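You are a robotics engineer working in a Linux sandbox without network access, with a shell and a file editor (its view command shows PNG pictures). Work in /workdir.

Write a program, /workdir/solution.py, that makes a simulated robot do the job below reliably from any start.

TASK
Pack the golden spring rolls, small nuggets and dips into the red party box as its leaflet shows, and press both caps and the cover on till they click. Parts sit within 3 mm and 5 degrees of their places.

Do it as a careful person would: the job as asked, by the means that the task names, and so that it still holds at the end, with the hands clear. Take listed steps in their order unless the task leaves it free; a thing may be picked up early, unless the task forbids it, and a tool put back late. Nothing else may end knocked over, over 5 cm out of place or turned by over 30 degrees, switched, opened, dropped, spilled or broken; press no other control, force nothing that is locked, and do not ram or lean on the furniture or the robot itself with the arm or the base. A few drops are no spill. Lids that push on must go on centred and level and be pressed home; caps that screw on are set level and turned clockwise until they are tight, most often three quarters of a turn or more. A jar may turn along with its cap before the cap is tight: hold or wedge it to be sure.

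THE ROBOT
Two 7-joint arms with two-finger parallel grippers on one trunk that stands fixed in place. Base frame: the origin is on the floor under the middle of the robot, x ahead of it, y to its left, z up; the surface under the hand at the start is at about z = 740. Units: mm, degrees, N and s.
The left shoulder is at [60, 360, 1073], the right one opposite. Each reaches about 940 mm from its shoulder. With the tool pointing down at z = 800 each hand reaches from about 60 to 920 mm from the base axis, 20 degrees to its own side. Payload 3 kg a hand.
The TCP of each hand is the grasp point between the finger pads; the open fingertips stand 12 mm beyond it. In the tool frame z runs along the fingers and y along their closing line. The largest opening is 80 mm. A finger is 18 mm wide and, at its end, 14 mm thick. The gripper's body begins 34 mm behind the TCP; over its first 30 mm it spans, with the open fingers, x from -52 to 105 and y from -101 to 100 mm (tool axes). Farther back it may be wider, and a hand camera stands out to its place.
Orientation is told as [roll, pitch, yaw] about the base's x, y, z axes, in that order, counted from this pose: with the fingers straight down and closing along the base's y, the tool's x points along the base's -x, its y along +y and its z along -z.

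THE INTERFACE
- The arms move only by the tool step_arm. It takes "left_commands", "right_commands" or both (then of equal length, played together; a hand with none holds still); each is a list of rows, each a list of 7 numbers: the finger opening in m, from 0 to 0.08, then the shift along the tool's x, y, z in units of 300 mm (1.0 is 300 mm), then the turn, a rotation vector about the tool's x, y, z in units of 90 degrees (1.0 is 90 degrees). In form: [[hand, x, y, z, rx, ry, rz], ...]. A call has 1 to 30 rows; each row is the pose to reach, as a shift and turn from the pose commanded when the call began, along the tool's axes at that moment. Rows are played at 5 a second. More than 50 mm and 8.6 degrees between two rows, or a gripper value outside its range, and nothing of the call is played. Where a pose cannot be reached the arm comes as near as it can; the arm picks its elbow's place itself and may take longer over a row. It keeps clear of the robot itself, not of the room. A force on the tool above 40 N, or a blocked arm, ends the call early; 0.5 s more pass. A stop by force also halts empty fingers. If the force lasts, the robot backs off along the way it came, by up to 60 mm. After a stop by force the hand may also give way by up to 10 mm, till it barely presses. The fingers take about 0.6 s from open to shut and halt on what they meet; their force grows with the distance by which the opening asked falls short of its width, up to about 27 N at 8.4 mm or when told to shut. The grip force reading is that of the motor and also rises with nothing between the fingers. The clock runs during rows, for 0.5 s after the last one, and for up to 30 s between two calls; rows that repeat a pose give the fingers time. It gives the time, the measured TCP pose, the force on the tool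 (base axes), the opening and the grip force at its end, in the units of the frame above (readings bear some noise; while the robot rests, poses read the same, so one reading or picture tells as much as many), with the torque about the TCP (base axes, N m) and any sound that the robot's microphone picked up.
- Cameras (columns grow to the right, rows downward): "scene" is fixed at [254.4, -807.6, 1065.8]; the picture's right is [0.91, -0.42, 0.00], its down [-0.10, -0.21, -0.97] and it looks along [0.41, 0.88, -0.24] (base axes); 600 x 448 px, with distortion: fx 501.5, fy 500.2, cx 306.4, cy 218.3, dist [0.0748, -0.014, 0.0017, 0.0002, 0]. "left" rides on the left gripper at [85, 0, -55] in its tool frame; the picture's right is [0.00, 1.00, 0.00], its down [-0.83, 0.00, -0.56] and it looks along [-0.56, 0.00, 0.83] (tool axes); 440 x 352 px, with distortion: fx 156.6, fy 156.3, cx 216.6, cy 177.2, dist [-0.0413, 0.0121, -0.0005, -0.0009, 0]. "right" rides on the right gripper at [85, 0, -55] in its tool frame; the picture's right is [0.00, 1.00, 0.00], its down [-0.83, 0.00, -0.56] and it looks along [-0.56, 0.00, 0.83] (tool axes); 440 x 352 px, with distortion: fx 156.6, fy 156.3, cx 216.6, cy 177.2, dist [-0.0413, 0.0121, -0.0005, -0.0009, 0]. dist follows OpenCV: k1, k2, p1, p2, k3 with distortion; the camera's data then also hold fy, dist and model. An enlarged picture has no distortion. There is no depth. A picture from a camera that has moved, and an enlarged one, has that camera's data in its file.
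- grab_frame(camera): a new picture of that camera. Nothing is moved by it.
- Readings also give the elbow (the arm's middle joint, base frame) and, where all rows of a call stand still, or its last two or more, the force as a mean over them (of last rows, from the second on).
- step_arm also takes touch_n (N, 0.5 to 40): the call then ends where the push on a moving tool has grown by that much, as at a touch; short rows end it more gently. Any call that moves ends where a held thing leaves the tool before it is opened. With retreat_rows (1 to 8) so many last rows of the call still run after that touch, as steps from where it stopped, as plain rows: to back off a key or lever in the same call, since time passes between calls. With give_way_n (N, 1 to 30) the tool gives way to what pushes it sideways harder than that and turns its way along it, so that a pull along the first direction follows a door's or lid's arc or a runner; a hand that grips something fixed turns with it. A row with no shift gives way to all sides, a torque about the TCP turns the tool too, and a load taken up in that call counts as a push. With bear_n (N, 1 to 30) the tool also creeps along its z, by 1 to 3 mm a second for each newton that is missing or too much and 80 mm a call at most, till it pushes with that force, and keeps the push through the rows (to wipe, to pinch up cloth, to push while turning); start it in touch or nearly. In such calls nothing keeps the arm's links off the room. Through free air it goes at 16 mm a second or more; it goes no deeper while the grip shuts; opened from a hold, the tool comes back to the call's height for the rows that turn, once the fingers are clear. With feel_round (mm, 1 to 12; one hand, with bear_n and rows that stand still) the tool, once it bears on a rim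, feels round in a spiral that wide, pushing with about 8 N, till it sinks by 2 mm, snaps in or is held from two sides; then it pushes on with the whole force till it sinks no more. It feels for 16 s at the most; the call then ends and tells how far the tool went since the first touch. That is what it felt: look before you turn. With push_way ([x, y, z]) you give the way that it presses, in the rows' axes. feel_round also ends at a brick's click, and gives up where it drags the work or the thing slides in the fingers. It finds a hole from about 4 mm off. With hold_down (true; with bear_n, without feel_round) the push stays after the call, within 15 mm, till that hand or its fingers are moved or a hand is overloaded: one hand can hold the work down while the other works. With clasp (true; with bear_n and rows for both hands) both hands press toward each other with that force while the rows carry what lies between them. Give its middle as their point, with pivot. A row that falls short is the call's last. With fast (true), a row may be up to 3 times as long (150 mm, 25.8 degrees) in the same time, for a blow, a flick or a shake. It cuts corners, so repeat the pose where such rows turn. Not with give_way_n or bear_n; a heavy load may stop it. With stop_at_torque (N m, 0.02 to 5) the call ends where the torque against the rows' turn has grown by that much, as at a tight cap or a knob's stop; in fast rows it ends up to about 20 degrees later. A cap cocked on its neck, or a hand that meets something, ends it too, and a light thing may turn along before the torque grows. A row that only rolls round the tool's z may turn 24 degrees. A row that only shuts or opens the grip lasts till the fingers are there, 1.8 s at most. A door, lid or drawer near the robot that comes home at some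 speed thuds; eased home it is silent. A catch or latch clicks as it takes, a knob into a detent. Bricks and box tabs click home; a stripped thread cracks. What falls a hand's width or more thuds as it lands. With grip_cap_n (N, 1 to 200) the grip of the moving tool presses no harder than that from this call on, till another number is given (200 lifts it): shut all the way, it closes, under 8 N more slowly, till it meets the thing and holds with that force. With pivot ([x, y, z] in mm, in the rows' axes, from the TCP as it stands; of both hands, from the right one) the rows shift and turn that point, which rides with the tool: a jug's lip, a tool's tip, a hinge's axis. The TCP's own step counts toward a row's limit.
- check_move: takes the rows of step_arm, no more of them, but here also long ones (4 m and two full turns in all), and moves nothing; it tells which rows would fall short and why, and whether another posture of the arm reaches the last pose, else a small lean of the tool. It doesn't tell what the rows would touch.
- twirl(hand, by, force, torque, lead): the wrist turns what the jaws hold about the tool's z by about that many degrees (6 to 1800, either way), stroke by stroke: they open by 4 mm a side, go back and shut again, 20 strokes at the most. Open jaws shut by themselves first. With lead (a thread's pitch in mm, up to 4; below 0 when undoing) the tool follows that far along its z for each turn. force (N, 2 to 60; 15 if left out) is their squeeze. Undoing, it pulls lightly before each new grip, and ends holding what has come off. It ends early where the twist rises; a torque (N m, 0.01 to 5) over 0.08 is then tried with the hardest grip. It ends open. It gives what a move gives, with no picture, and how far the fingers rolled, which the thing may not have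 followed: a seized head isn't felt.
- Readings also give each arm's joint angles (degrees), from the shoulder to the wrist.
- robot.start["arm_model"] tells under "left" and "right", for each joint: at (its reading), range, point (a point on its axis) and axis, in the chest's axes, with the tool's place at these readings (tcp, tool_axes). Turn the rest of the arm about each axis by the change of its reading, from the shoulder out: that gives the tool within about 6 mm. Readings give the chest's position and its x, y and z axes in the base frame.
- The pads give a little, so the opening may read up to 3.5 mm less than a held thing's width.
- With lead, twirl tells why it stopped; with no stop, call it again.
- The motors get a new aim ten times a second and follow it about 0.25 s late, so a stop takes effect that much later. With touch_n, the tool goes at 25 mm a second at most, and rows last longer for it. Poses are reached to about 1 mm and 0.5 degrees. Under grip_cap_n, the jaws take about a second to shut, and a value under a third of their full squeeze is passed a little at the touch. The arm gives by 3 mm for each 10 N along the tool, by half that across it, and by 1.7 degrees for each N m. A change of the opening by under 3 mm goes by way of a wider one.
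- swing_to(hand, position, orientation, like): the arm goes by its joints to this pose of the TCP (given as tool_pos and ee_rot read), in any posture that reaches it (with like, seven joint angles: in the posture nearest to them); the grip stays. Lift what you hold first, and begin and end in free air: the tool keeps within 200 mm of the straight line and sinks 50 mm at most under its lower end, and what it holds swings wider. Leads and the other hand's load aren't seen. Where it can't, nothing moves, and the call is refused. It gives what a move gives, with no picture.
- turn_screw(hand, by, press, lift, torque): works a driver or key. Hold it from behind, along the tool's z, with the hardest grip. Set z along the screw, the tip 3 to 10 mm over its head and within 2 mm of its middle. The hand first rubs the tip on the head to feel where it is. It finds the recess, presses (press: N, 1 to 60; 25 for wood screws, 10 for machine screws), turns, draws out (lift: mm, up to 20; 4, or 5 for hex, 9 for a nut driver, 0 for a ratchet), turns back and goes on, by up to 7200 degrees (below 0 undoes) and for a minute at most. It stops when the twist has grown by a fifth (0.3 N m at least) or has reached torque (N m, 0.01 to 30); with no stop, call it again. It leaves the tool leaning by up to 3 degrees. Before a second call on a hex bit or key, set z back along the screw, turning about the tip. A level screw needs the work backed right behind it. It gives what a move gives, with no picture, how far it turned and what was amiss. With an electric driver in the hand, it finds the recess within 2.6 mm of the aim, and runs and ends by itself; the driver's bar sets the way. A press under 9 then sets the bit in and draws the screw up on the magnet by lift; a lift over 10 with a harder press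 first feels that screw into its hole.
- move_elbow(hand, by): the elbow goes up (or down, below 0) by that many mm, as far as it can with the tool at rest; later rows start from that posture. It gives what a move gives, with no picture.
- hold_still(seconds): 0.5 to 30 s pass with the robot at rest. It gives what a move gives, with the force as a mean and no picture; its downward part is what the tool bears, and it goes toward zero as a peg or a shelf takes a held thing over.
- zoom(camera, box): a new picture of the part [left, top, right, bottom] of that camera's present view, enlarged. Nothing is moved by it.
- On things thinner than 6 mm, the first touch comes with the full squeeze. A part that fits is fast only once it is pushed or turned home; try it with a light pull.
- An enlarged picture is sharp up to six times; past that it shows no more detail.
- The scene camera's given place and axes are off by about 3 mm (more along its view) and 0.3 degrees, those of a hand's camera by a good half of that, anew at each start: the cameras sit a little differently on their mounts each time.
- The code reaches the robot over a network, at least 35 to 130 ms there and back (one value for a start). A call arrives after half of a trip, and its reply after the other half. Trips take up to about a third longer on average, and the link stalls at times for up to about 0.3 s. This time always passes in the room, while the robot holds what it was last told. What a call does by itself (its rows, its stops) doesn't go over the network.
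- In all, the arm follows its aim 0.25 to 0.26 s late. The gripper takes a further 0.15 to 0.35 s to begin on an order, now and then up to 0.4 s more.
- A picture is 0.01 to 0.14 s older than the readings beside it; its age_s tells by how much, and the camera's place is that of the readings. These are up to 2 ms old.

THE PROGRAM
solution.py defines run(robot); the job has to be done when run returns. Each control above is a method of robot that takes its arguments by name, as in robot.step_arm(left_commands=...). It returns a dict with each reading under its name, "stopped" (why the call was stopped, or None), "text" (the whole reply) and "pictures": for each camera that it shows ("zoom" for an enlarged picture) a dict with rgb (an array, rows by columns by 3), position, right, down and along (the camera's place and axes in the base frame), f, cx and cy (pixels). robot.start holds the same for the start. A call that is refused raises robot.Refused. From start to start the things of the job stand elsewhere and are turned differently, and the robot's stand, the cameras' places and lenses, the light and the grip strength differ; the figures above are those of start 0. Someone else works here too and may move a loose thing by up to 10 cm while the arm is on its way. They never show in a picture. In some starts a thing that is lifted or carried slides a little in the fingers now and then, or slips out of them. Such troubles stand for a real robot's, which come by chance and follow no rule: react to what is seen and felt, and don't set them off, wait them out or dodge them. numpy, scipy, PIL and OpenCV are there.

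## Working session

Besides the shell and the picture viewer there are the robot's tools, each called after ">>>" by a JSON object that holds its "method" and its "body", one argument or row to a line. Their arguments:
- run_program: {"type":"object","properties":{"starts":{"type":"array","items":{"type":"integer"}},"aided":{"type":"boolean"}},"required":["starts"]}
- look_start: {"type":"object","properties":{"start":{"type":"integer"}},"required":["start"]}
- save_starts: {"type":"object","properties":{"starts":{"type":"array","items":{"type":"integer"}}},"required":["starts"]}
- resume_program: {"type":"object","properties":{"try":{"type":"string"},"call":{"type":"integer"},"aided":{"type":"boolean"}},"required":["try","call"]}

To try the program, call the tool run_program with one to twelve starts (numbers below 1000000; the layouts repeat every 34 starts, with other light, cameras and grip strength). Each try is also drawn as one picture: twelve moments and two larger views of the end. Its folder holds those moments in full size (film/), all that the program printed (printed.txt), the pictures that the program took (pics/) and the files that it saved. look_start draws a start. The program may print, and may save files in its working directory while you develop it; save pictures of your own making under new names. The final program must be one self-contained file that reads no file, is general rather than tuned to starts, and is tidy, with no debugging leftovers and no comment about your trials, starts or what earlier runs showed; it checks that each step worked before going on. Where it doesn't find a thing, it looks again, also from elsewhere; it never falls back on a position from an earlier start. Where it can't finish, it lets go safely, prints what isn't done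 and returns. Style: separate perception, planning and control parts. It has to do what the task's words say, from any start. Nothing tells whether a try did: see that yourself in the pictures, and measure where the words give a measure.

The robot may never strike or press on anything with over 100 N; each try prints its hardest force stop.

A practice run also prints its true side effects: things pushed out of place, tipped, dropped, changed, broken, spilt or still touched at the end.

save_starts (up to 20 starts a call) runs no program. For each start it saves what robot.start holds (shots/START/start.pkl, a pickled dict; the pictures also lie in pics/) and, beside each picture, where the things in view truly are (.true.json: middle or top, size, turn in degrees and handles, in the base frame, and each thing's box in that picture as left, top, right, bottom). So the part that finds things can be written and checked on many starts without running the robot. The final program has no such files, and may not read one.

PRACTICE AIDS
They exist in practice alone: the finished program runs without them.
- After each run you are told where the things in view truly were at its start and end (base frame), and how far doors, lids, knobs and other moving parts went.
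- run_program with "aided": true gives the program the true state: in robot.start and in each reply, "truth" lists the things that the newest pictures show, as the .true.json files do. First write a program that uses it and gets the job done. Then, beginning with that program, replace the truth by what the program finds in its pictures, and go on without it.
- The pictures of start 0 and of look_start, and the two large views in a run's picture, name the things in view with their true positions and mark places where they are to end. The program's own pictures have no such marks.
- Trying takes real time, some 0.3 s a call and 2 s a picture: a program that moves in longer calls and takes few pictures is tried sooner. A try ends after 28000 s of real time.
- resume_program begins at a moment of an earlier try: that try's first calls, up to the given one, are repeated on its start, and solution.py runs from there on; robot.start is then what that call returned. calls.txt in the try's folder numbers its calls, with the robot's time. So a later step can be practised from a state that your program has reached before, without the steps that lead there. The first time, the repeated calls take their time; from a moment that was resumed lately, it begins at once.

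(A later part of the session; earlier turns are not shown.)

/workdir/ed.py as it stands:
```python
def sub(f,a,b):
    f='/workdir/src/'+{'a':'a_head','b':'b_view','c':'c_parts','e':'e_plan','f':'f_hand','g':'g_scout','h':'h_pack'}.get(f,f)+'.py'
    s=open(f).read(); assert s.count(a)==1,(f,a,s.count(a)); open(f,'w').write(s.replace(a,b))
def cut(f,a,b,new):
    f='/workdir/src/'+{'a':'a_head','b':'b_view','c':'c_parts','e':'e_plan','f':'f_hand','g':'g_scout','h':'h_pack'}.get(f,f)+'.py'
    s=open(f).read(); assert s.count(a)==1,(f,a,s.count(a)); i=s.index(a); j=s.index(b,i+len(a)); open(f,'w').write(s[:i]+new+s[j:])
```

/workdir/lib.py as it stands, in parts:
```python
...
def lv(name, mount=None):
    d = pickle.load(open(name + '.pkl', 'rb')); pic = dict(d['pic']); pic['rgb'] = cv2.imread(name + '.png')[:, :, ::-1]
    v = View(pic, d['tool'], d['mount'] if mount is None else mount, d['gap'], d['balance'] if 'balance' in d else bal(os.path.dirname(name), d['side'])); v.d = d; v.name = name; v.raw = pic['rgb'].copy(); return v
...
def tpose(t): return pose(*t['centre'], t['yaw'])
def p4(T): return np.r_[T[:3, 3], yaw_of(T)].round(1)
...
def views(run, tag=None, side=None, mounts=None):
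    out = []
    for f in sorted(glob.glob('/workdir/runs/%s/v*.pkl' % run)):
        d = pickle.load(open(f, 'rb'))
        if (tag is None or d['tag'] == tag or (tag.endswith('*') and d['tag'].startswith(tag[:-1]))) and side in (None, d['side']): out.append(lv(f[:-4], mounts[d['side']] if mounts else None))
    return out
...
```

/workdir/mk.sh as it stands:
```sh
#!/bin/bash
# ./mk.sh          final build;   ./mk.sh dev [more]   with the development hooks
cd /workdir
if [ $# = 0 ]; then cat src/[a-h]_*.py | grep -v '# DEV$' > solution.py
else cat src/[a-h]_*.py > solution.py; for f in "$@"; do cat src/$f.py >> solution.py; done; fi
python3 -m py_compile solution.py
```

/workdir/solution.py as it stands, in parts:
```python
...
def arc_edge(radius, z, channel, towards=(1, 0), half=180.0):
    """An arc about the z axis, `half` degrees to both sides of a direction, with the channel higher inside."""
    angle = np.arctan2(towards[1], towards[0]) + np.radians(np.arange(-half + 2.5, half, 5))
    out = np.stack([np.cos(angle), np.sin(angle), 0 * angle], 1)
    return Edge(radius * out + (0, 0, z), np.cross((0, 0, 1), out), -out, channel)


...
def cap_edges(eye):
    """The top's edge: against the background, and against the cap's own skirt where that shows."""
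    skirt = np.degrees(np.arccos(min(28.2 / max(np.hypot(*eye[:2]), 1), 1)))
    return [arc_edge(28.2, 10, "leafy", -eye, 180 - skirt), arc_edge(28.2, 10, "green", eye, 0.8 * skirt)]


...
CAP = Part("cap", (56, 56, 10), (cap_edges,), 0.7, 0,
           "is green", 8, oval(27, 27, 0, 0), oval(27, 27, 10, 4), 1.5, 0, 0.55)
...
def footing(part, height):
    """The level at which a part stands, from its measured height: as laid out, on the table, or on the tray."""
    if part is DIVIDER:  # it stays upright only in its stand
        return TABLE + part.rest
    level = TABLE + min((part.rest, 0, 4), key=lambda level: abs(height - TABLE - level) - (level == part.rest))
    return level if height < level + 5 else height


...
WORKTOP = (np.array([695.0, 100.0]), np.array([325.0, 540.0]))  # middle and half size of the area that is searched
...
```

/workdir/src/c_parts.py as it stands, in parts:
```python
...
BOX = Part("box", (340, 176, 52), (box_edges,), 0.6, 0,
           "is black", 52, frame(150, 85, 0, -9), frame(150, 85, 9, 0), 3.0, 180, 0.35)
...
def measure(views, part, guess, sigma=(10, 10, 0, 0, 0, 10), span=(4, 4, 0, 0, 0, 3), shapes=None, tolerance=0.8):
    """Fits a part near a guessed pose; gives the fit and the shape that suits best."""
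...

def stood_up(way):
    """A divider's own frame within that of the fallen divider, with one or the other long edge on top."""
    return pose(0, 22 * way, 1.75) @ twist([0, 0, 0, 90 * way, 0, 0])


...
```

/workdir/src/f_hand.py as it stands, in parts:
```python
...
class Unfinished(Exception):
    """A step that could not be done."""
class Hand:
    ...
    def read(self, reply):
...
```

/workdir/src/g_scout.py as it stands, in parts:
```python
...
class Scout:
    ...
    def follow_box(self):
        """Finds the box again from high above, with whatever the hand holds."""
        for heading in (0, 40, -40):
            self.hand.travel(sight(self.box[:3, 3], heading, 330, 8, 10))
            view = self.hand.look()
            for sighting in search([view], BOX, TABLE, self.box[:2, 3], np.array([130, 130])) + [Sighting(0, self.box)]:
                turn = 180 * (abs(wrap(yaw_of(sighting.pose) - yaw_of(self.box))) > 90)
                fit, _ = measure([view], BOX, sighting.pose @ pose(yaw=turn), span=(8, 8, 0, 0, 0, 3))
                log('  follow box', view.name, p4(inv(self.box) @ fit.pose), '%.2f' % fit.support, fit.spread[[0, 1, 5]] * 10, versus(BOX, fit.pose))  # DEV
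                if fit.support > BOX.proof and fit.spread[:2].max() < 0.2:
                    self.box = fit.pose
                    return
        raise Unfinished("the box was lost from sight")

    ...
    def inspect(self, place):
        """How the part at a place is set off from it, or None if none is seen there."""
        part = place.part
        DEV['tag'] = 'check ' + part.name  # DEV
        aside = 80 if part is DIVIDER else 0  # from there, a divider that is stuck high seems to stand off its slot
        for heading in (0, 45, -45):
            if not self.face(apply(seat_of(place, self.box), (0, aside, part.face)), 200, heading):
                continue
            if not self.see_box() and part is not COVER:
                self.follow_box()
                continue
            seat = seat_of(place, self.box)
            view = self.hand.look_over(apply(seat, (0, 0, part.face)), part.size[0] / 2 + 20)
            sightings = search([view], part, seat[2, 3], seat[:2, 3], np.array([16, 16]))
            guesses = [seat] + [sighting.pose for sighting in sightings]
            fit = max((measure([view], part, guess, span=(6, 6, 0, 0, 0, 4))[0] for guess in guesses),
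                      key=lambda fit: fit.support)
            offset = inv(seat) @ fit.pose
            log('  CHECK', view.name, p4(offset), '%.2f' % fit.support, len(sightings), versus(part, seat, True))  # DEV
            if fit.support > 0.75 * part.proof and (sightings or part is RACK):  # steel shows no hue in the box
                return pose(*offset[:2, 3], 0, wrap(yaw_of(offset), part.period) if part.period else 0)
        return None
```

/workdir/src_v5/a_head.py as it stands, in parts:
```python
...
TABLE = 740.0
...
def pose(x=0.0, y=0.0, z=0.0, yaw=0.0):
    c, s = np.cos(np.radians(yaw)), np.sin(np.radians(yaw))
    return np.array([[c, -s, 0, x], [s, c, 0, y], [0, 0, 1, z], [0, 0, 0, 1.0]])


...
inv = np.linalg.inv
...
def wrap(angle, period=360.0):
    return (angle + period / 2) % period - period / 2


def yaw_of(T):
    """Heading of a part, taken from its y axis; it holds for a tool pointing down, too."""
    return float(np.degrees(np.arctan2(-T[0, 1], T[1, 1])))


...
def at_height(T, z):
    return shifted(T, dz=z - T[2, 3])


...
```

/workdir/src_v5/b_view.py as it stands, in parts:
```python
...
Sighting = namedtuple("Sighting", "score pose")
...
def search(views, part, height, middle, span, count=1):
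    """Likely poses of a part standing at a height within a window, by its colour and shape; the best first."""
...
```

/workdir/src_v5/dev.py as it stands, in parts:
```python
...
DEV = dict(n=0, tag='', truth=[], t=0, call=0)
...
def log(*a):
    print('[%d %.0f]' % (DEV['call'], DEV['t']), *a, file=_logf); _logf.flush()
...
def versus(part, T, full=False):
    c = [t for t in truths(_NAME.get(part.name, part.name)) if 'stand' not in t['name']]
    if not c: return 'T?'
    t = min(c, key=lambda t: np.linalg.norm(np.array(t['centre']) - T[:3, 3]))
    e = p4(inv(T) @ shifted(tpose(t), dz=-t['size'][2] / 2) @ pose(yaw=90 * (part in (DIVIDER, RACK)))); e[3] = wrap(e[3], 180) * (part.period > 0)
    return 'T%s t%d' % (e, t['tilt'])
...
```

View /workdir/o.png

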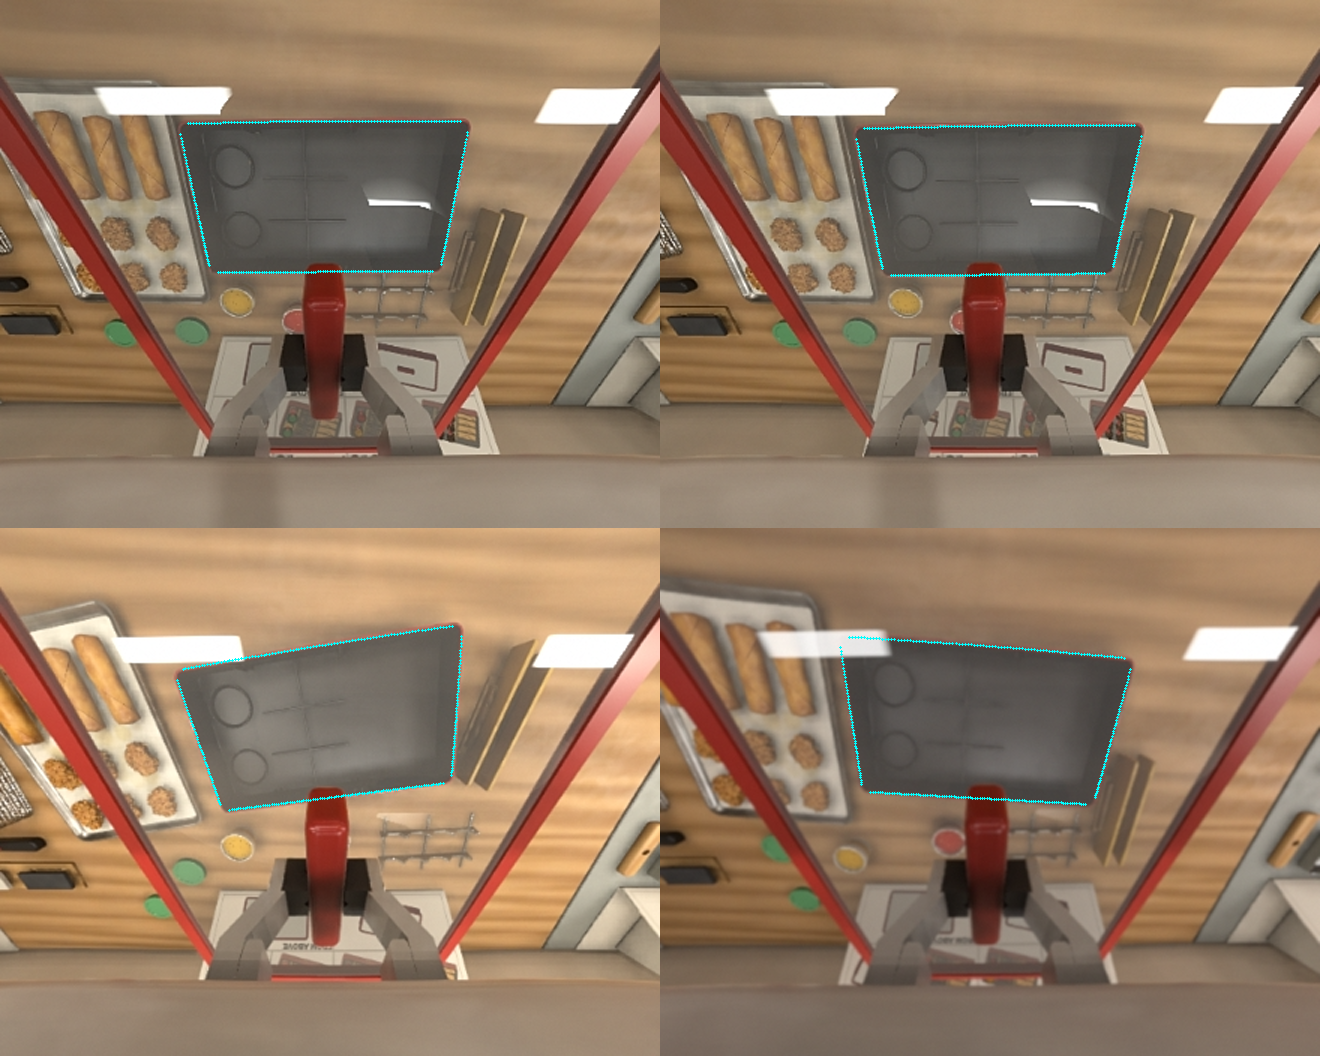

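```bash
cd /workdir && cat > t32.py <<'E'
from lib import *
import time, re
rng=np.random.default_rng(0)
for r in sorted(glob.glob('runs/054_*'))+sorted(glob.glob('runs/050_*')):
    for n in re.findall(r'follow box (v\d+)', open(r+'/log.txt').read()):
        v=lv(r+'/'+n); t=[t for t in v.d['truth'] if 'party box' in t['name']][0]; T=at_height(tpose(t),TABLE)
        S=search([v],BOX,TABLE,T[:2,3],np.array([130,130]))
        out=[r[5:],n]
        for s in S:
            g=s.pose@pose(yaw=180*(abs(wrap(yaw_of(s.pose)-yaw_of(T)))>90))
            out+=['%.2f'%s.score,p4(inv(T)@g)[[0,1,3]]]
            for span in ((8,8,0,0,0,3),(30,16,0,0,0,5)):
                t0=time.time(); f,_=measure([v],BOX,g,span=span); out+=['|',p4(inv(T)@f.pose)[[0,1,3]],'%.2f %.2f %.1fs'%(f.support,f.spread[0],time.time()-t0)]
        print(*out)
E
python3 t32.py
```

```text
054_start442 v026 0.57 [2.1 0.7 0.4] | [0.4 0.7 0.5] 0.85 0.08 0.3s | [0.4 0.7 0.5] 0.85 0.08 2.5s
054_start443 v032 0.43 [-1.  1. -1.] | [-0.1  0.1  0. ] 0.91 0.07 0.2s | [-0.1  0.1  0. ] 0.91 0.07 2.1s
054_start444 v037 0.43 [2.  0.9 0.8] | [0.4 0.5 0.2] 0.83 0.07 0.2s | [0.4 0.5 0.2] 0.83 0.07 2.4s
054_start445 v026 0.42 [-1. -2. -0.] | [-0.3 -0.1  0. ] 0.82 0.09 0.3s | [-0.3 -0.1  0. ] 0.82 0.09 1.7s
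054_start446 v026 0.43 [11.  -2.2 -1. ] | [13.3  0.  -0. ] 0.70 0.13 0.2s | [-0.6  0.   0. ] 0.94 0.07 1.7s
054_start446 v031 0.43 [17.  -2.3 -1. ] | [18.9 -0.6 -0.1] 0.69 0.13 0.2s | [-0.1 -0.6 -0. ] 0.90 0.08 2.1s
054_start446 v036 0.42 [22.9 -2.8 -2. ] | [24.7 -0.7 -0.4] 0.62 0.16 0.3s | [-0.2 -0.5 -0.4] 0.93 0.07 2.7s
054_start446 v043 0.40 [-1.1 -2.  -0.6] | [-0.2  0.3 -0.3] 0.93 0.07 0.3s | [-0.2  0.3 -0.3] 0.93 0.07 2.6s
054_start447 v025 0.41 [-1.1  0.9 -0.8] | [-0.3  0.6 -0.6] 0.83 0.08 0.3s | [-0.3  0.6 -0.6] 0.83 0.08 2.6s
054_start448 v026 0.52 [-1.  1. -0.] | [-0.3  0.1 -0.2] 0.84 0.07 0.3s | [-0.3  0.1 -0.2] 0.84 0.07 2.2s
054_start449 v026 0.55 [-1.5 -1.6 -0.6] | [-0.3  0.8 -0.5] 0.91 0.08 0.3s | [-0.3  0.8 -0.5] 0.91 0.08 2.4s
054_start450 v026 0.44 [-1.  1. -1.] | [ 0.   0.  -0.4] 0.91 0.07 0.3s | [ 0.   0.  -0.4] 0.91 0.07 2.6s
054_start451 v026 0.55 [ 1.9 -2.1  0.8] | [ 0.5 -0.7 -0.3] 0.87 0.07 0.3s | [ 0.5 -0.7 -0.3] 0.87 0.07 2.7s
050_start179 v163 0.57 [-1.   1.  -0.6] | [-0.2  0.5 -0.5] 0.88 0.08 0.3s | [-0.2  0.5 -0.5] 0.88 0.08 2.9s
050_start23 v167 0.55 [-1.1  0.9  1. ] | [-0.5 -0.   0.2] 0.85 0.07 0.4s | [-0.5 -0.   0.2] 0.85 0.07 2.8s
050_start25 v118 0.52 [ 2.8 -4.6 -0.4] | [-0.3 -0.5 -0.1] 0.94 0.08 0.3s | [-0.3 -0.5 -0.1] 0.94 0.08 2.7s
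050_start25 v129 0.51 [ 2.8 -4.6 -0.4] | [-0.3 -0.2 -0.1] 0.93 0.08 0.3s | [-0.3 -0.2 -0.1] 0.93 0.08 2.4s
050_start25 v140 0.50 [ 2.8 -4.6 -0.4] | [-0.4 -0.1 -0.1] 0.93 0.08 0.3s | [-0.4 -0.1 -0.1] 0.93 0.08 2.4s
050_start256 v173 0.47 [-1.   1.   0.4] | [-0.9  0.7  0.6] 0.79 0.08 0.3s | [-0.9  0.7  0.6] 0.79 0.08 2.4s
050_start348 v172 0.55 [-1.  1. -1.] | [-0.1 -0.1  0. ] 0.84 0.08 0.3s | [-0.1 -0.1  0. ] 0.84 0.08 2.4s
050_start384 v160 0.56 [-1.2 -1.9  1. ] | [ 0.1 -0.1  0.1] 0.78 0.08 0.3s | [ 0.1 -0.1  0.1] 0.78 0.08 2.6s
050_start385 v191 0.42 [-1.  1.  1.] | [ 0.2 -0.2  0.3] 0.78 0.08 0.3s | [ 0.2 -0.2  0.3] 0.78 0.08 2.8s
050_start393 v168 0.44 [-1.1  0.9 -0.4] | [-0.4 -0.3 -0.1] 0.85 0.08 0.4s | [-0.4 -0.3 -0.1] 0.85 0.08 2.8s
```

```bash
cd /workdir && grep -h "follow box" runs/0[3-5]*/log.txt | python3 -c "
import sys,re,numpy as np
R=[]
for l in sys.stdin:
    m=re.search(r'\] (\d\.\d\d) \[(.*?)\]',l)
    if m: R.append([float(m[1])]+[float(x) for x in m[2].split()])
R=np.array(R); print(len(R)); print(np.percentile(R,[0,2,5,10,50,90,95,98,100],axis=0)); print(R[(R[:,0]<0.76)|(R[:,1]>1.0)])
"
```

```text
68
[[0.1    0.7    0.5    0.3   ]
 [0.1846 0.7    0.5    0.3   ]
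 [0.6445 0.7    0.5    0.3   ]
 [0.751  0.7    0.5    0.3   ]
 [0.86   0.8    0.5    0.3   ]
 [0.99   1.1    0.6    0.4   ]
 [0.99   1.3    0.6    0.4   ]
 [0.9966 2.062  1.098  0.896 ]
 [1.     5.7    1.4    1.1   ]]
[[0.73 0.8  0.6  0.3 ]
 [0.31 1.3  0.9  0.5 ]
 [0.1  5.7  1.2  1.1 ]
 [0.12 2.3  1.4  1.1 ]
 [0.79 1.1  0.5  0.4 ]
 [0.76 1.1  0.5  0.3 ]
 [0.7  1.3  0.5  0.4 ]
 [0.69 1.3  0.5  0.4 ]
 [0.62 1.6  0.5  0.4 ]]
```

```bash
cd /workdir && python3 - <<'E'
from ed import *
cut('g','''            for sighting in search([view], BOX, TABLE, self.box[:2, 3], np.array([130, 130])) + [Sighting(0, self.box)]:''','''        raise Unfinished("the box was lost from sight")''','''            guesses = [self.box]
            for _, where in search([view], BOX, TABLE, self.box[:2, 3], np.array([130, 130])):
                guesses.append(where @ pose(yaw=180 * (abs(wrap(yaw_of(where) - yaw_of(self.box))) > 90)))
            fit = measure_among([view], BOX, guesses, (30, 16, 0, 0, 0, 5))
            log('  follow box', view.name, p4(inv(self.box) @ fit.pose), '%.2f' % fit.support, fit.spread[[0, 1, 5]] * 10, versus(BOX, fit.pose))  # DEV
            if fit.support > BOX.proof and fit.spread[:2].max() < 0.2:
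                self.box = fit.pose
                return
''')
sub('g','''            guesses = [seat] + [sighting.pose for sighting in sightings]
            fit = max((measure([view], part, guess, span=(6, 6, 0, 0, 0, 4))[0] for guess in guesses),
                      key=lambda fit: fit.support)
''','''            fit = measure_among([view], part, [seat] + [sighting.pose for sighting in sightings], (6, 6, 0, 0, 0, 4))
''')
sub('c','''def stood_up(way):''','''def measure_among(views, part, guesses, span):
    """The best fit of a part from several guessed poses."""
    return max((measure(views, part, guess, span=span)[0] for guess in guesses), key=lambda fit: fit.support)


def stood_up(way):''')
E
python3 - <<'E'
import glob,re,numpy as np,collections
D=collections.defaultdict(list)
for f in sorted(glob.glob('/workdir/runs/0[3-5]*/log.txt')):
    part=None; last=None; moved=False
    for l in open(f):
        m=re.search(r'== (\w+)',l)
        if m: part=m[1]; moved=False
        if '  fetch' in l: moved='pending'
        m=re.search(r'over z (\S+) (\S+)',l)
        if m and part:
            D[part,moved is True].append(float(m[1]))
            if moved=='pending': moved=True
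for k,v in sorted(D.items()): print(k,len(v),np.percentile(v,[0,2,10,50,90,98,100]).round(1))
E
```

```text
('cap', False) 39 [738.2 738.2 738.5 738.9 739.4 739.4 739.5]
('cap', True) 36 [739.7 739.7 741.2 742.7 742.8 743.  743.2]
('chili', False) 22 [739.3 739.4 739.5 739.8 740.4 740.5 740.5]
('chili', True) 2 [743.4 743.4 743.4 743.6 743.8 743.8 743.8]
('cover', False) 20 [739.8 739.9 740.2 740.4 740.7 740.8 740.8]
('divider', False) 131 [729.9 730.2 741.6 745.2 756.8 762.2 765.3]
('mustard', False) 22 [738.8 738.9 739.4 739.8 740.1 740.2 740.2]
('mustard', True) 5 [743.3 743.3 743.3 743.4 743.9 744.  744. ]
('nugget', False) 167 [741.5 741.8 742.3 742.9 743.3 743.8 745.2]
('rack', False) 36 [739.6 739.6 739.7 740.  740.3 740.6 740.7]
('roll', False) 130 [736.1 736.3 743.5 743.9 744.3 744.5 753.8]
```

```bash
cd /workdir && python3 - <<'E'
from ed import *
sub('c','return [arc_edge(28.2, 10, "leafy", -eye, 180 - skirt), arc_edge(28.2, 10, "green", eye, 0.8 * skirt)]','return [arc_edge(28.2, 8.9, "leafy", -eye, 180 - skirt), arc_edge(28.2, 8.9, "green", eye, 0.8 * skirt)]')
E
cat > t33.py <<'E'
from lib import *
for r in sorted(glob.glob('runs/050_*')):
    V=views(r[5:]); out=[]
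    for a,b in zip(V,V[1:]):
        if a.d['tag']=='close cap' and b.d['tag']=='over cap':
            S=search([a],CAP,TABLE,*WORKTOP,1)
            f,_=measure([a],CAP,S[0].pose,(10,10,3,0,0,10))
            g,_=measure([b,a],CAP,f.pose,(3,3,3,0,0,3),None)
            h,_=measure([b,a],CAP,at_height(g.pose,footing(CAP,g.pose[2,3])),(3,3,0,0,0,3),None)
            out.append('%.1f/%.1f s%.2f'%(f.pose[2,3],g.pose[2,3],h.support))
    print(r[5:],*out,sep='  ')
E
python3 t33.py; ./mk.sh; awk 'length>120' solution.py | wc -l; grep -n "DEV\|log(" solution.py | grep -v np.log; wc -l solution.py; python3 -m pyflakes solution.py 2>&1 | head; rm -rf src_v6; cp -r src src_v6
```

```text
050_start179  739.7/740.1 s1.00  739.7/740.5 s1.00  743.3/743.8 s0.97
050_start23  739.2/739.9 s1.00  743.2/743.7 s0.98  739.1/739.7 s1.00  743.5/743.9 s0.99
050_start25
050_start256  739.3/739.6 s1.00  743.2/743.5 s0.91  739.1/739.4 s1.00
050_start348  739.7/740.5 s1.00  743.5/743.9 s0.97  739.6/740.5 s1.00  743.7/743.8 s0.94
050_start384  739.4/739.7 s1.00  743.6/743.8 s0.96  739.4/739.3 s1.00
050_start385  739.6/740.0 s1.00  744.0/744.0 s0.95  739.7/740.3 s1.00  743.7/743.9 s0.96
050_start393  739.2/740.1 s0.99  743.2/743.9 s0.99  739.3/740.2 s1.00  743.6/743.6 s0.98
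0
103:# Channels of u = log(r / g), v = log(g / b) and the log brightness, all counted from the wood's.
1511 solution.py
python3.13: No module named pyflakes
```

>>> {"method": "run_program", "body": {
  "starts": [27,28,29,30,31,32,33,452,453,454]
}}

```text
start 27: the program ran to its end; ended at 1592 s after 927 calls; force stops 0; side effects: none; picture: runs/055_start27/film.png
truly, at the start (base frame, mm): party box middle [577.0, 110.0, 766.0], turned -100.0 degrees; gold divider middle [589.0, 339.0, 768.0], turned -93.0 degrees; gold divider middle [587.0, 309.0, 768.0], turned -93.0 degrees; roll rack middle [781.0, 197.0, 749.0], turned 0.0 degrees; golden spring roll middle [567.0, -131.0, 755.0], turned -3.0 degrees; golden spring roll middle [565.0, -179.0, 755.0], turned -8.0 degrees; golden spring roll middle [556.0, -227.0, 755.0], turned -4.0 degrees; golden spring roll middle [554.0, -275.0, 755.0], turned -9.0 degrees; small nugget middle [663.0, -150.0, 754.0], turned 2.0 degrees; small nugget middle [657.0, -213.0, 754.0], turned -16.0 degrees; small nugget middle [650.0, -277.0, 754.0], turned -2.0 degrees; small nugget middle [731.0, -157.0, 754.0], turned -12.0 degrees; small nugget middle [724.0, -221.0, 754.0], turned 6.0 degrees; small nugget middle [717.0, -284.0, 754.0], turned -9.0 degrees; chili dip cup middle [784.0, 69.0, 756.0], turned -90.0 degrees; mustard dip cup middle [766.0, -37.0, 756.0], turned -88.0 degrees
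truly, at the end (base frame, mm): party box middle [575.0, 110.0, 766.0], turned -100.0 degrees; gold divider middle [560.0, 30.0, 766.0], turned -100.0 degrees; gold divider middle [580.0, 142.0, 766.0], turned -100.0 degrees; roll rack middle [591.0, 201.0, 753.0], turned -101.0 degrees; golden spring roll middle [609.0, 198.0, 763.0], turned -100.0 degrees; golden spring roll middle [534.0, 210.0, 763.0], turned -100.0 degrees; golden spring roll middle [647.0, 191.0, 763.0], turned -101.0 degrees; golden spring roll middle [571.0, 204.0, 763.0], turned -101.0 degrees; small nugget middle [630.0, 103.0, 754.0], turned -11.0 degrees; small nugget middle [565.0, 58.0, 754.0], turned -10.0 degrees; small nugget middle [621.0, 48.0, 754.0], turned -9.0 degrees; small nugget middle [510.0, 68.0, 754.0], turned -10.0 degrees; small nugget middle [575.0, 112.0, 754.0], turned -10.0 degrees; small nugget middle [520.0, 122.0, 754.0], turned -10.0 degrees; dip cup cap middle [513.0, 4.0, 775.0], turned -17.0 degrees; dip cup cap middle [596.0, -12.0, 775.0], turned -28.0 degrees

start 28: the program ran to its end; ended at 1442 s after 796 calls; force stops 0; side effects: none; picture: runs/055_start28/film.png
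truly, at the start (base frame, mm): party box middle [597.0, 111.0, 766.0], turned -94.0 degrees; gold divider middle [541.0, 350.0, 768.0], turned -85.0 degrees; gold divider middle [543.0, 320.0, 768.0], turned -85.0 degrees; roll rack middle [767.0, 252.0, 749.0], turned 1.0 degrees; golden spring roll middle [493.0, -124.0, 755.0], turned 8.0 degrees; golden spring roll middle [500.0, -172.0, 755.0], turned 3.0 degrees; golden spring roll middle [501.0, -220.0, 755.0], turned 7.0 degrees; golden spring roll middle [508.0, -267.0, 755.0], turned 2.0 degrees; small nugget middle [591.0, -124.0, 754.0], turned 13.0 degrees; small nugget middle [597.0, -188.0, 754.0], turned -5.0 degrees; small nugget middle [602.0, -252.0, 754.0], turned 9.0 degrees; small nugget middle [659.0, -119.0, 754.0], turned -1.0 degrees; small nugget middle [664.0, -183.0, 754.0], turned 17.0 degrees; small nugget middle [669.0, -246.0, 754.0], turned 2.0 degrees; chili dip cup middle [772.0, 115.0, 756.0], turned -82.0 degrees; mustard dip cup middle [800.0, 17.0, 756.0], turned -85.0 degrees
truly, at the end (base frame, mm): party box middle [596.0, 109.0, 766.0], turned -94.0 degrees; gold divider middle [590.0, 28.0, 766.0], turned -94.0 degrees; gold divider middle [598.0, 141.0, 766.0], turned -94.0 degrees; roll rack middle [603.0, 202.0, 753.0], turned 86.0 degrees; golden spring roll middle [622.0, 199.0, 763.0], turned -94.0 degrees; golden spring roll middle [546.0, 206.0, 763.0], turned -94.0 degrees; golden spring roll middle [660.0, 198.0, 763.0], turned -94.0 degrees; golden spring roll middle [585.0, 202.0, 763.0], turned -94.0 degrees; small nugget middle [649.0, 53.0, 754.0], turned -5.0 degrees; small nugget middle [536.0, 61.0, 754.0], turned -4.0 degrees; small nugget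 middle [594.0, 58.0, 754.0], turned -3.0 degrees; small nugget middle [597.0, 112.0, 754.0], turned -4.0 degrees; small nugget middle [653.0, 108.0, 754.0], turned -4.0 degrees; small nugget middle [540.0, 116.0, 754.0], turned -3.0 degrees; dip cup cap middle [630.0, -10.0, 775.0], turned -15.0 degrees; dip cup cap middle [545.0, -4.0, 775.0], turned 11.0 degrees

start 29: the program ran to its end; ended at 1473 s after 807 calls; force stops 0; side effects: none; picture: runs/055_start29/film.png
truly, at the start (base frame, mm): party box middle [587.0, 90.0, 766.0], turned -90.0 degrees; gold divider middle [655.0, 344.0, 768.0], turned -79.0 degrees; gold divider middle [661.0, 315.0, 768.0], turned -79.0 degrees; roll rack middle [757.0, 190.0, 749.0], turned 8.0 degrees; golden spring roll middle [556.0, -140.0, 755.0], turned 2.0 degrees; golden spring roll middle [559.0, -188.0, 755.0], turned -3.0 degrees; golden spring roll middle [555.0, -236.0, 755.0], turned 1.0 degrees; golden spring roll middle [557.0, -284.0, 755.0], turned -4.0 degrees; small nugget middle [654.0, -150.0, 754.0], turned 7.0 degrees; small nugget middle [653.0, -214.0, 754.0], turned -11.0 degrees; small nugget middle [652.0, -278.0, 754.0], turned 3.0 degrees; small nugget middle [722.0, -151.0, 754.0], turned -7.0 degrees; small nugget middle [721.0, -215.0, 754.0], turned 11.0 degrees; small nugget middle [720.0, -279.0, 754.0], turned -4.0 degrees; chili dip cup middle [725.0, 45.0, 756.0], turned -97.0 degrees; mustard dip cup middle [776.0, -32.0, 756.0], turned -91.0 degrees
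truly, at the end (base frame, mm): party box middle [584.0, 89.0, 766.0], turned -90.0 degrees; gold divider middle [584.0, 121.0, 766.0], turned -90.0 degrees; gold divider middle [585.0, 7.0, 766.0], turned -90.0 degrees; roll rack middle [585.0, 182.0, 753.0], turned 90.0 degrees; golden spring roll middle [642.0, 181.0, 763.0], turned -90.0 degrees; golden spring roll middle [527.0, 181.0, 763.0], turned -90.0 degrees; golden spring roll middle [604.0, 182.0, 763.0], turned -90.0 degrees; golden spring roll middle [565.0, 181.0, 763.0], turned -90.0 degrees; small nugget middle [641.0, 91.0, 754.0], turned -1.0 degrees; small nugget middle [585.0, 37.0, 754.0], turned 0.0 degrees; small nugget middle [585.0, 92.0, 754.0], turned 1.0 degrees; small nugget middle [529.0, 91.0, 754.0], turned 1.0 degrees; small nugget middle [642.0, 37.0, 754.0], turned 0.0 degrees; small nugget middle [529.0, 37.0, 754.0], turned 1.0 degrees; dip cup cap middle [627.0, -28.0, 775.0], turned -48.0 degrees; dip cup cap middle [542.0, -27.0, 775.0], turned -16.0 degrees

start 30: the program ran to its end; ended at 1486 s after 832 calls; force stops 0; side effects: none; picture: runs/055_start30/film.png
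truly, at the start (base frame, mm): party box middle [593.0, 88.0, 766.0], turned -81.0 degrees; gold divider middle [735.0, 359.0, 768.0], turned -86.0 degrees; gold divider middle [737.0, 329.0, 768.0], turned -86.0 degrees; roll rack middle [781.0, 193.0, 749.0], turned -1.0 degrees; golden spring roll middle [557.0, -154.0, 755.0], turned -4.0 degrees; golden spring roll middle [555.0, -202.0, 755.0], turned -9.0 degrees; golden spring roll middle [546.0, -249.0, 755.0], turned -5.0 degrees; golden spring roll middle [543.0, -297.0, 755.0], turned -10.0 degrees; small nugget middle [654.0, -173.0, 754.0], turned 1.0 degrees; small nugget middle [646.0, -237.0, 754.0], turned -17.0 degrees; small nugget middle [639.0, -300.0, 754.0], turned -3.0 degrees; small nugget middle [721.0, -181.0, 754.0], turned -13.0 degrees; small nugget middle [714.0, -245.0, 754.0], turned 5.0 degrees; small nugget middle [706.0, -308.0, 754.0], turned -10.0 degrees; chili dip cup middle [752.0, 57.0, 756.0], turned -93.0 degrees; mustard dip cup middle [793.0, -18.0, 756.0], turned -80.0 degrees
truly, at the end (base frame, mm): party box middle [591.0, 88.0, 766.0], turned -82.0 degrees; gold divider middle [603.0, 7.0, 766.0], turned -82.0 degrees; gold divider middle [586.0, 120.0, 766.0], turned -82.0 degrees; roll rack middle [578.0, 177.0, 753.0], turned -82.0 degrees; golden spring roll middle [596.0, 181.0, 763.0], turned -81.0 degrees; golden spring roll middle [558.0, 176.0, 763.0], turned -82.0 degrees; golden spring roll middle [634.0, 187.0, 763.0], turned -81.0 degrees; golden spring roll middle [521.0, 170.0, 763.0], turned -82.0 degrees; small nugget middle [590.0, 91.0, 754.0], turned 7.0 degrees; small nugget middle [543.0, 27.0, 754.0], turned 9.0 degrees; small nugget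 middle [647.0, 99.0, 754.0], turned 9.0 degrees; small nugget middle [535.0, 82.0, 754.0], turned 9.0 degrees; small nugget middle [655.0, 44.0, 754.0], turned 8.0 degrees; small nugget middle [599.0, 36.0, 754.0], turned 9.0 degrees; dip cup cap middle [565.0, -33.0, 775.0], turned -145.0 degrees; dip cup cap middle [648.0, -21.0, 775.0], turned -42.0 degrees

start 31: the program ran to its end; ended at 1550 s after 844 calls; force stops 0; side effects: none; picture: runs/055_start31/film.png
truly, at the start (base frame, mm): party box middle [580.0, 100.0, 766.0], turned -101.0 degrees; gold divider middle [625.0, 334.0, 768.0], turned -87.0 degrees; gold divider middle [626.0, 304.0, 768.0], turned -87.0 degrees; roll rack middle [780.0, 190.0, 749.0], turned 0.0 degrees; golden spring roll middle [558.0, -135.0, 755.0], turned 6.0 degrees; golden spring roll middle [564.0, -183.0, 755.0], turned 1.0 degrees; golden spring roll middle [563.0, -231.0, 755.0], turned 5.0 degrees; golden spring roll middle [568.0, -279.0, 755.0], turned 0.0 degrees; small nugget middle [657.0, -139.0, 754.0], turned 11.0 degrees; small nugget middle [660.0, -203.0, 754.0], turned -7.0 degrees; small nugget middle [663.0, -267.0, 754.0], turned 7.0 degrees; small nugget middle [725.0, -136.0, 754.0], turned -3.0 degrees; small nugget middle [727.0, -199.0, 754.0], turned 15.0 degrees; small nugget middle [730.0, -263.0, 754.0], turned 0.0 degrees; chili dip cup middle [783.0, 56.0, 756.0], turned -91.0 degrees; mustard dip cup middle [804.0, -31.0, 756.0], turned -75.0 degrees
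truly, at the end (base frame, mm): party box middle [580.0, 100.0, 766.0], turned -100.0 degrees; gold divider middle [585.0, 132.0, 766.0], turned -100.0 degrees; gold divider middle [565.0, 20.0, 766.0], turned -100.0 degrees; roll rack middle [598.0, 190.0, 753.0], turned -100.0 degrees; golden spring roll middle [616.0, 187.0, 763.0], turned -100.0 degrees; golden spring roll middle [541.0, 202.0, 763.0], turned -100.0 degrees; golden spring roll middle [654.0, 181.0, 763.0], turned -100.0 degrees; golden spring roll middle [579.0, 194.0, 763.0], turned -100.0 degrees; small nugget middle [637.0, 93.0, 754.0], turned -11.0 degrees; small nugget middle [570.0, 49.0, 754.0], turned -10.0 degrees; small nugget middle [581.0, 103.0, 754.0], turned -9.0 degrees; small nugget middle [525.0, 112.0, 754.0], turned -10.0 degrees; small nugget middle [628.0, 38.0, 754.0], turned -10.0 degrees; small nugget middle [516.0, 59.0, 754.0], turned -9.0 degrees; dip cup cap middle [602.0, -23.0, 775.0], turned -57.0 degrees; dip cup cap middle [519.0, -6.0, 775.0], turned 22.0 degrees

start 32: the program ran to its end; ended at 1471 s after 803 calls; force stops 0; side effects: none; picture: runs/055_start32/film.png
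truly, at the start (base frame, mm): party box middle [578.0, 108.0, 766.0], turned -80.0 degrees; gold divider middle [581.0, 342.0, 768.0], turned -94.0 degrees; gold divider middle [579.0, 312.0, 768.0], turned -94.0 degrees; roll rack middle [776.0, 245.0, 749.0], turned -1.0 degrees; golden spring roll middle [513.0, -166.0, 755.0], turned 13.0 degrees; golden spring roll middle [524.0, -213.0, 755.0], turned 8.0 degrees; golden spring roll middle [530.0, -260.0, 755.0], turned 12.0 degrees; golden spring roll middle [541.0, -307.0, 755.0], turned 7.0 degrees; small nugget middle [611.0, -156.0, 754.0], turned 18.0 degrees; small nugget middle [622.0, -219.0, 754.0], turned 0.0 degrees; small nugget middle [633.0, -282.0, 754.0], turned 14.0 degrees; small nugget middle [678.0, -144.0, 754.0], turned 4.0 degrees; small nugget middle [689.0, -207.0, 754.0], turned 22.0 degrees; small nugget middle [700.0, -270.0, 754.0], turned 7.0 degrees; chili dip cup middle [785.0, 111.0, 756.0], turned -113.0 degrees; mustard dip cup middle [752.0, 23.0, 756.0], turned -80.0 degrees
truly, at the end (base frame, mm): party box middle [576.0, 108.0, 766.0], turned -80.0 degrees; gold divider middle [571.0, 140.0, 766.0], turned -80.0 degrees; gold divider middle [590.0, 27.0, 766.0], turned -80.0 degrees; roll rack middle [561.0, 199.0, 753.0], turned -80.0 degrees; golden spring roll middle [617.0, 210.0, 763.0], turned -80.0 degrees; golden spring roll middle [505.0, 189.0, 763.0], turned -80.0 degrees; golden spring roll middle [579.0, 202.0, 763.0], turned -80.0 degrees; golden spring roll middle [542.0, 196.0, 763.0], turned -80.0 degrees; small nugget middle [585.0, 55.0, 754.0], turned 9.0 degrees; small nugget middle [521.0, 101.0, 754.0], turned 10.0 degrees; small nugget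 middle [530.0, 46.0, 754.0], turned 10.0 degrees; small nugget middle [643.0, 65.0, 754.0], turned 10.0 degrees; small nugget middle [632.0, 120.0, 754.0], turned 10.0 degrees; small nugget middle [576.0, 110.0, 754.0], turned 11.0 degrees; dip cup cap middle [556.0, -15.0, 775.0], turned -109.0 degrees; dip cup cap middle [637.0, -1.0, 775.0], turned -49.0 degrees

start 33: the program ran to its end; ended at 1993 s after 1099 calls; force stops 0; side effects: none; picture: runs/055_start33/film.png
truly, at the start (base frame, mm): party box middle [602.0, 112.0, 766.0], turned -94.0 degrees; gold divider middle [568.0, 356.0, 768.0], turned -95.0 degrees; gold divider middle [565.0, 326.0, 768.0], turned -95.0 degrees; roll rack middle [778.0, 176.0, 749.0], turned 0.0 degrees; golden spring roll middle [550.0, -142.0, 755.0], turned 12.0 degrees; golden spring roll middle [560.0, -189.0, 755.0], turned 7.0 degrees; golden spring roll middle [565.0, -237.0, 755.0], turned 11.0 degrees; golden spring roll middle [575.0, -284.0, 755.0], turned 6.0 degrees; small nugget middle [648.0, -135.0, 754.0], turned 17.0 degrees; small nugget middle [658.0, -198.0, 754.0], turned -1.0 degrees; small nugget middle [667.0, -262.0, 754.0], turned 13.0 degrees; small nugget middle [716.0, -125.0, 754.0], turned 3.0 degrees; small nugget middle [725.0, -188.0, 754.0], turned 21.0 degrees; small nugget middle [735.0, -252.0, 754.0], turned 6.0 degrees; chili dip cup middle [811.0, 38.0, 756.0], turned -84.0 degrees; mustard dip cup middle [768.0, -32.0, 756.0], turned -90.0 degrees
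truly, at the end (base frame, mm): party box middle [598.0, 116.0, 766.0], turned -94.0 degrees; gold divider middle [591.0, 35.0, 766.0], turned -94.0 degrees; gold divider middle [599.0, 148.0, 766.0], turned -94.0 degrees; roll rack middle [605.0, 206.0, 753.0], turned -94.0 degrees; golden spring roll middle [661.0, 203.0, 763.0], turned -94.0 degrees; golden spring roll middle [585.0, 208.0, 763.0], turned -94.0 degrees; golden spring roll middle [623.0, 207.0, 763.0], turned -94.0 degrees; golden spring roll middle [548.0, 212.0, 763.0], turned -94.0 degrees; small nugget middle [654.0, 115.0, 754.0], turned -5.0 degrees; small nugget middle [651.0, 60.0, 754.0], turned -4.0 degrees; small nugget middle [594.0, 64.0, 754.0], turned -3.0 degrees; small nugget middle [542.0, 122.0, 754.0], turned -3.0 degrees; small nugget middle [599.0, 118.0, 754.0], turned -3.0 degrees; small nugget middle [537.0, 68.0, 754.0], turned -3.0 degrees; dip cup cap middle [631.0, -4.0, 775.0], turned -50.0 degrees; dip cup cap middle [548.0, 3.0, 775.0], turned -15.0 degrees

start 452: the program ran to its end; ended at 1389 s after 760 calls; force stops 0; side effects: none; picture: runs/055_start452/film.png
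truly, at the start (base frame, mm): party box middle [555.0, 116.0, 766.0], turned -84.0 degrees; gold divider middle [602.0, 337.0, 768.0], turned -91.0 degrees; gold divider middle [602.0, 307.0, 768.0], turned -91.0 degrees; roll rack middle [771.0, 222.0, 749.0], turned -5.0 degrees; golden spring roll middle [554.0, -125.0, 755.0], turned 2.0 degrees; golden spring roll middle [556.0, -173.0, 755.0], turned -3.0 degrees; golden spring roll middle [552.0, -221.0, 755.0], turned 1.0 degrees; golden spring roll middle [553.0, -269.0, 755.0], turned -4.0 degrees; small nugget middle [651.0, -135.0, 754.0], turned 7.0 degrees; small nugget middle [650.0, -199.0, 754.0], turned -11.0 degrees; small nugget middle [649.0, -263.0, 754.0], turned 3.0 degrees; small nugget middle [719.0, -137.0, 754.0], turned -7.0 degrees; small nugget middle [718.0, -201.0, 754.0], turned 11.0 degrees; small nugget middle [717.0, -265.0, 754.0], turned -4.0 degrees; chili dip cup middle [789.0, 67.0, 756.0], turned -98.0 degrees; mustard dip cup middle [712.0, 10.0, 756.0], turned -107.0 degrees
truly, at the end (base frame, mm): party box middle [556.0, 116.0, 766.0], turned -84.0 degrees; gold divider middle [553.0, 148.0, 766.0], turned -84.0 degrees; gold divider middle [565.0, 35.0, 766.0], turned -84.0 degrees; roll rack middle [546.0, 208.0, 753.0], turned -84.0 degrees; golden spring roll middle [564.0, 210.0, 763.0], turned -83.0 degrees; golden spring roll middle [489.0, 201.0, 763.0], turned -84.0 degrees; golden spring roll middle [602.0, 214.0, 763.0], turned -83.0 degrees; golden spring roll middle [526.0, 205.0, 763.0], turned -84.0 degrees; small nugget middle [613.0, 125.0, 754.0], turned 5.0 degrees; small nugget middle [562.0, 62.0, 754.0], turned 6.0 degrees; small nugget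 middle [619.0, 70.0, 754.0], turned 8.0 degrees; small nugget middle [506.0, 56.0, 754.0], turned 7.0 degrees; small nugget middle [556.0, 119.0, 754.0], turned 7.0 degrees; small nugget middle [498.0, 112.0, 754.0], turned 6.0 degrees; dip cup cap middle [612.0, 5.0, 775.0], turned -68.0 degrees; dip cup cap middle [527.0, -6.0, 775.0], turned -163.0 degrees

start 453: the program ran to its end; ended at 1639 s after 891 calls; force stops 0; side effects: none; picture: runs/055_start453/film.png
truly, at the start (base frame, mm): party box middle [553.0, 116.0, 766.0], turned -91.0 degrees; gold divider middle [574.0, 341.0, 768.0], turned -91.0 degrees; gold divider middle [574.0, 311.0, 768.0], turned -91.0 degrees; roll rack middle [728.0, 182.0, 749.0], turned -9.0 degrees; golden spring roll middle [570.0, -123.0, 755.0], turned 5.0 degrees; golden spring roll middle [575.0, -170.0, 755.0], turned 0.0 degrees; golden spring roll middle [574.0, -219.0, 755.0], turned 4.0 degrees; golden spring roll middle [579.0, -266.0, 755.0], turned -1.0 degrees; small nugget middle [669.0, -127.0, 754.0], turned 10.0 degrees; small nugget middle [671.0, -191.0, 754.0], turned -8.0 degrees; small nugget middle [673.0, -255.0, 754.0], turned 6.0 degrees; small nugget middle [737.0, -124.0, 754.0], turned -4.0 degrees; small nugget middle [739.0, -188.0, 754.0], turned 14.0 degrees; small nugget middle [741.0, -252.0, 754.0], turned -1.0 degrees; chili dip cup middle [779.0, 50.0, 756.0], turned -77.0 degrees; mustard dip cup middle [699.0, 37.0, 756.0], turned -67.0 degrees
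truly, at the end (base frame, mm): party box middle [551.0, 116.0, 766.0], turned -90.0 degrees; gold divider middle [551.0, 148.0, 766.0], turned -90.0 degrees; gold divider middle [550.0, 34.0, 766.0], turned -90.0 degrees; roll rack middle [551.0, 207.0, 753.0], turned -90.0 degrees; golden spring roll middle [608.0, 208.0, 763.0], turned -90.0 degrees; golden spring roll middle [495.0, 209.0, 763.0], turned -90.0 degrees; golden spring roll middle [570.0, 208.0, 763.0], turned -90.0 degrees; golden spring roll middle [532.0, 208.0, 763.0], turned -91.0 degrees; small nugget middle [607.0, 120.0, 754.0], turned -2.0 degrees; small nugget middle [551.0, 119.0, 754.0], turned 0.0 degrees; small nugget middle [552.0, 63.0, 754.0], turned 1.0 degrees; small nugget middle [495.0, 118.0, 754.0], turned 0.0 degrees; small nugget middle [608.0, 64.0, 754.0], turned 0.0 degrees; small nugget middle [494.0, 64.0, 754.0], turned 1.0 degrees; dip cup cap middle [593.0, -1.0, 775.0], turned -49.0 degrees; dip cup cap middle [508.0, -1.0, 775.0], turned -18.0 degrees

start 454: the program ran to its end; ended at 1658 s after 950 calls; force stops 0; side effects: none; picture: runs/055_start454/film.png
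truly, at the start (base frame, mm): party box middle [584.0, 113.0, 766.0], turned -82.0 degrees; gold divider middle [598.0, 340.0, 768.0], turned -88.0 degrees; gold divider middle [599.0, 310.0, 768.0], turned -88.0 degrees; roll rack middle [769.0, 197.0, 749.0], turned -4.0 degrees; golden spring roll middle [529.0, -147.0, 755.0], turned 0.0 degrees; golden spring roll middle [529.0, -195.0, 755.0], turned -5.0 degrees; golden spring roll middle [524.0, -243.0, 755.0], turned -1.0 degrees; golden spring roll middle [525.0, -291.0, 755.0], turned -6.0 degrees; small nugget middle [626.0, -160.0, 754.0], turned 5.0 degrees; small nugget middle [623.0, -224.0, 754.0], turned -13.0 degrees; small nugget middle [620.0, -288.0, 754.0], turned 1.0 degrees; small nugget middle [694.0, -163.0, 754.0], turned -9.0 degrees; small nugget middle [691.0, -227.0, 754.0], turned 9.0 degrees; small nugget middle [688.0, -291.0, 754.0], turned -6.0 degrees; chili dip cup middle [756.0, 41.0, 756.0], turned -81.0 degrees; mustard dip cup middle [784.0, -51.0, 756.0], turned -108.0 degrees
truly, at the end (base frame, mm): party box middle [586.0, 111.0, 766.0], turned -82.0 degrees; gold divider middle [582.0, 143.0, 766.0], turned -82.0 degrees; gold divider middle [596.0, 30.0, 766.0], turned -82.0 degrees; roll rack middle [574.0, 201.0, 753.0], turned -82.0 degrees; golden spring roll middle [592.0, 205.0, 763.0], turned -82.0 degrees; golden spring roll middle [554.0, 201.0, 763.0], turned -82.0 degrees; golden spring roll middle [630.0, 210.0, 763.0], turned -82.0 degrees; golden spring roll middle [517.0, 195.0, 763.0], turned -82.0 degrees; small nugget middle [641.0, 122.0, 754.0], turned 7.0 degrees; small nugget middle [593.0, 58.0, 754.0], turned 8.0 degrees; small nugget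 middle [649.0, 66.0, 754.0], turned 9.0 degrees; small nugget middle [537.0, 51.0, 754.0], turned 8.0 degrees; small nugget middle [586.0, 113.0, 754.0], turned 8.0 degrees; small nugget middle [529.0, 106.0, 754.0], turned 9.0 degrees; dip cup cap middle [644.0, 2.0, 775.0], turned -53.0 degrees; dip cup cap middle [561.0, -11.0, 775.0], turned -59.0 degrees
```

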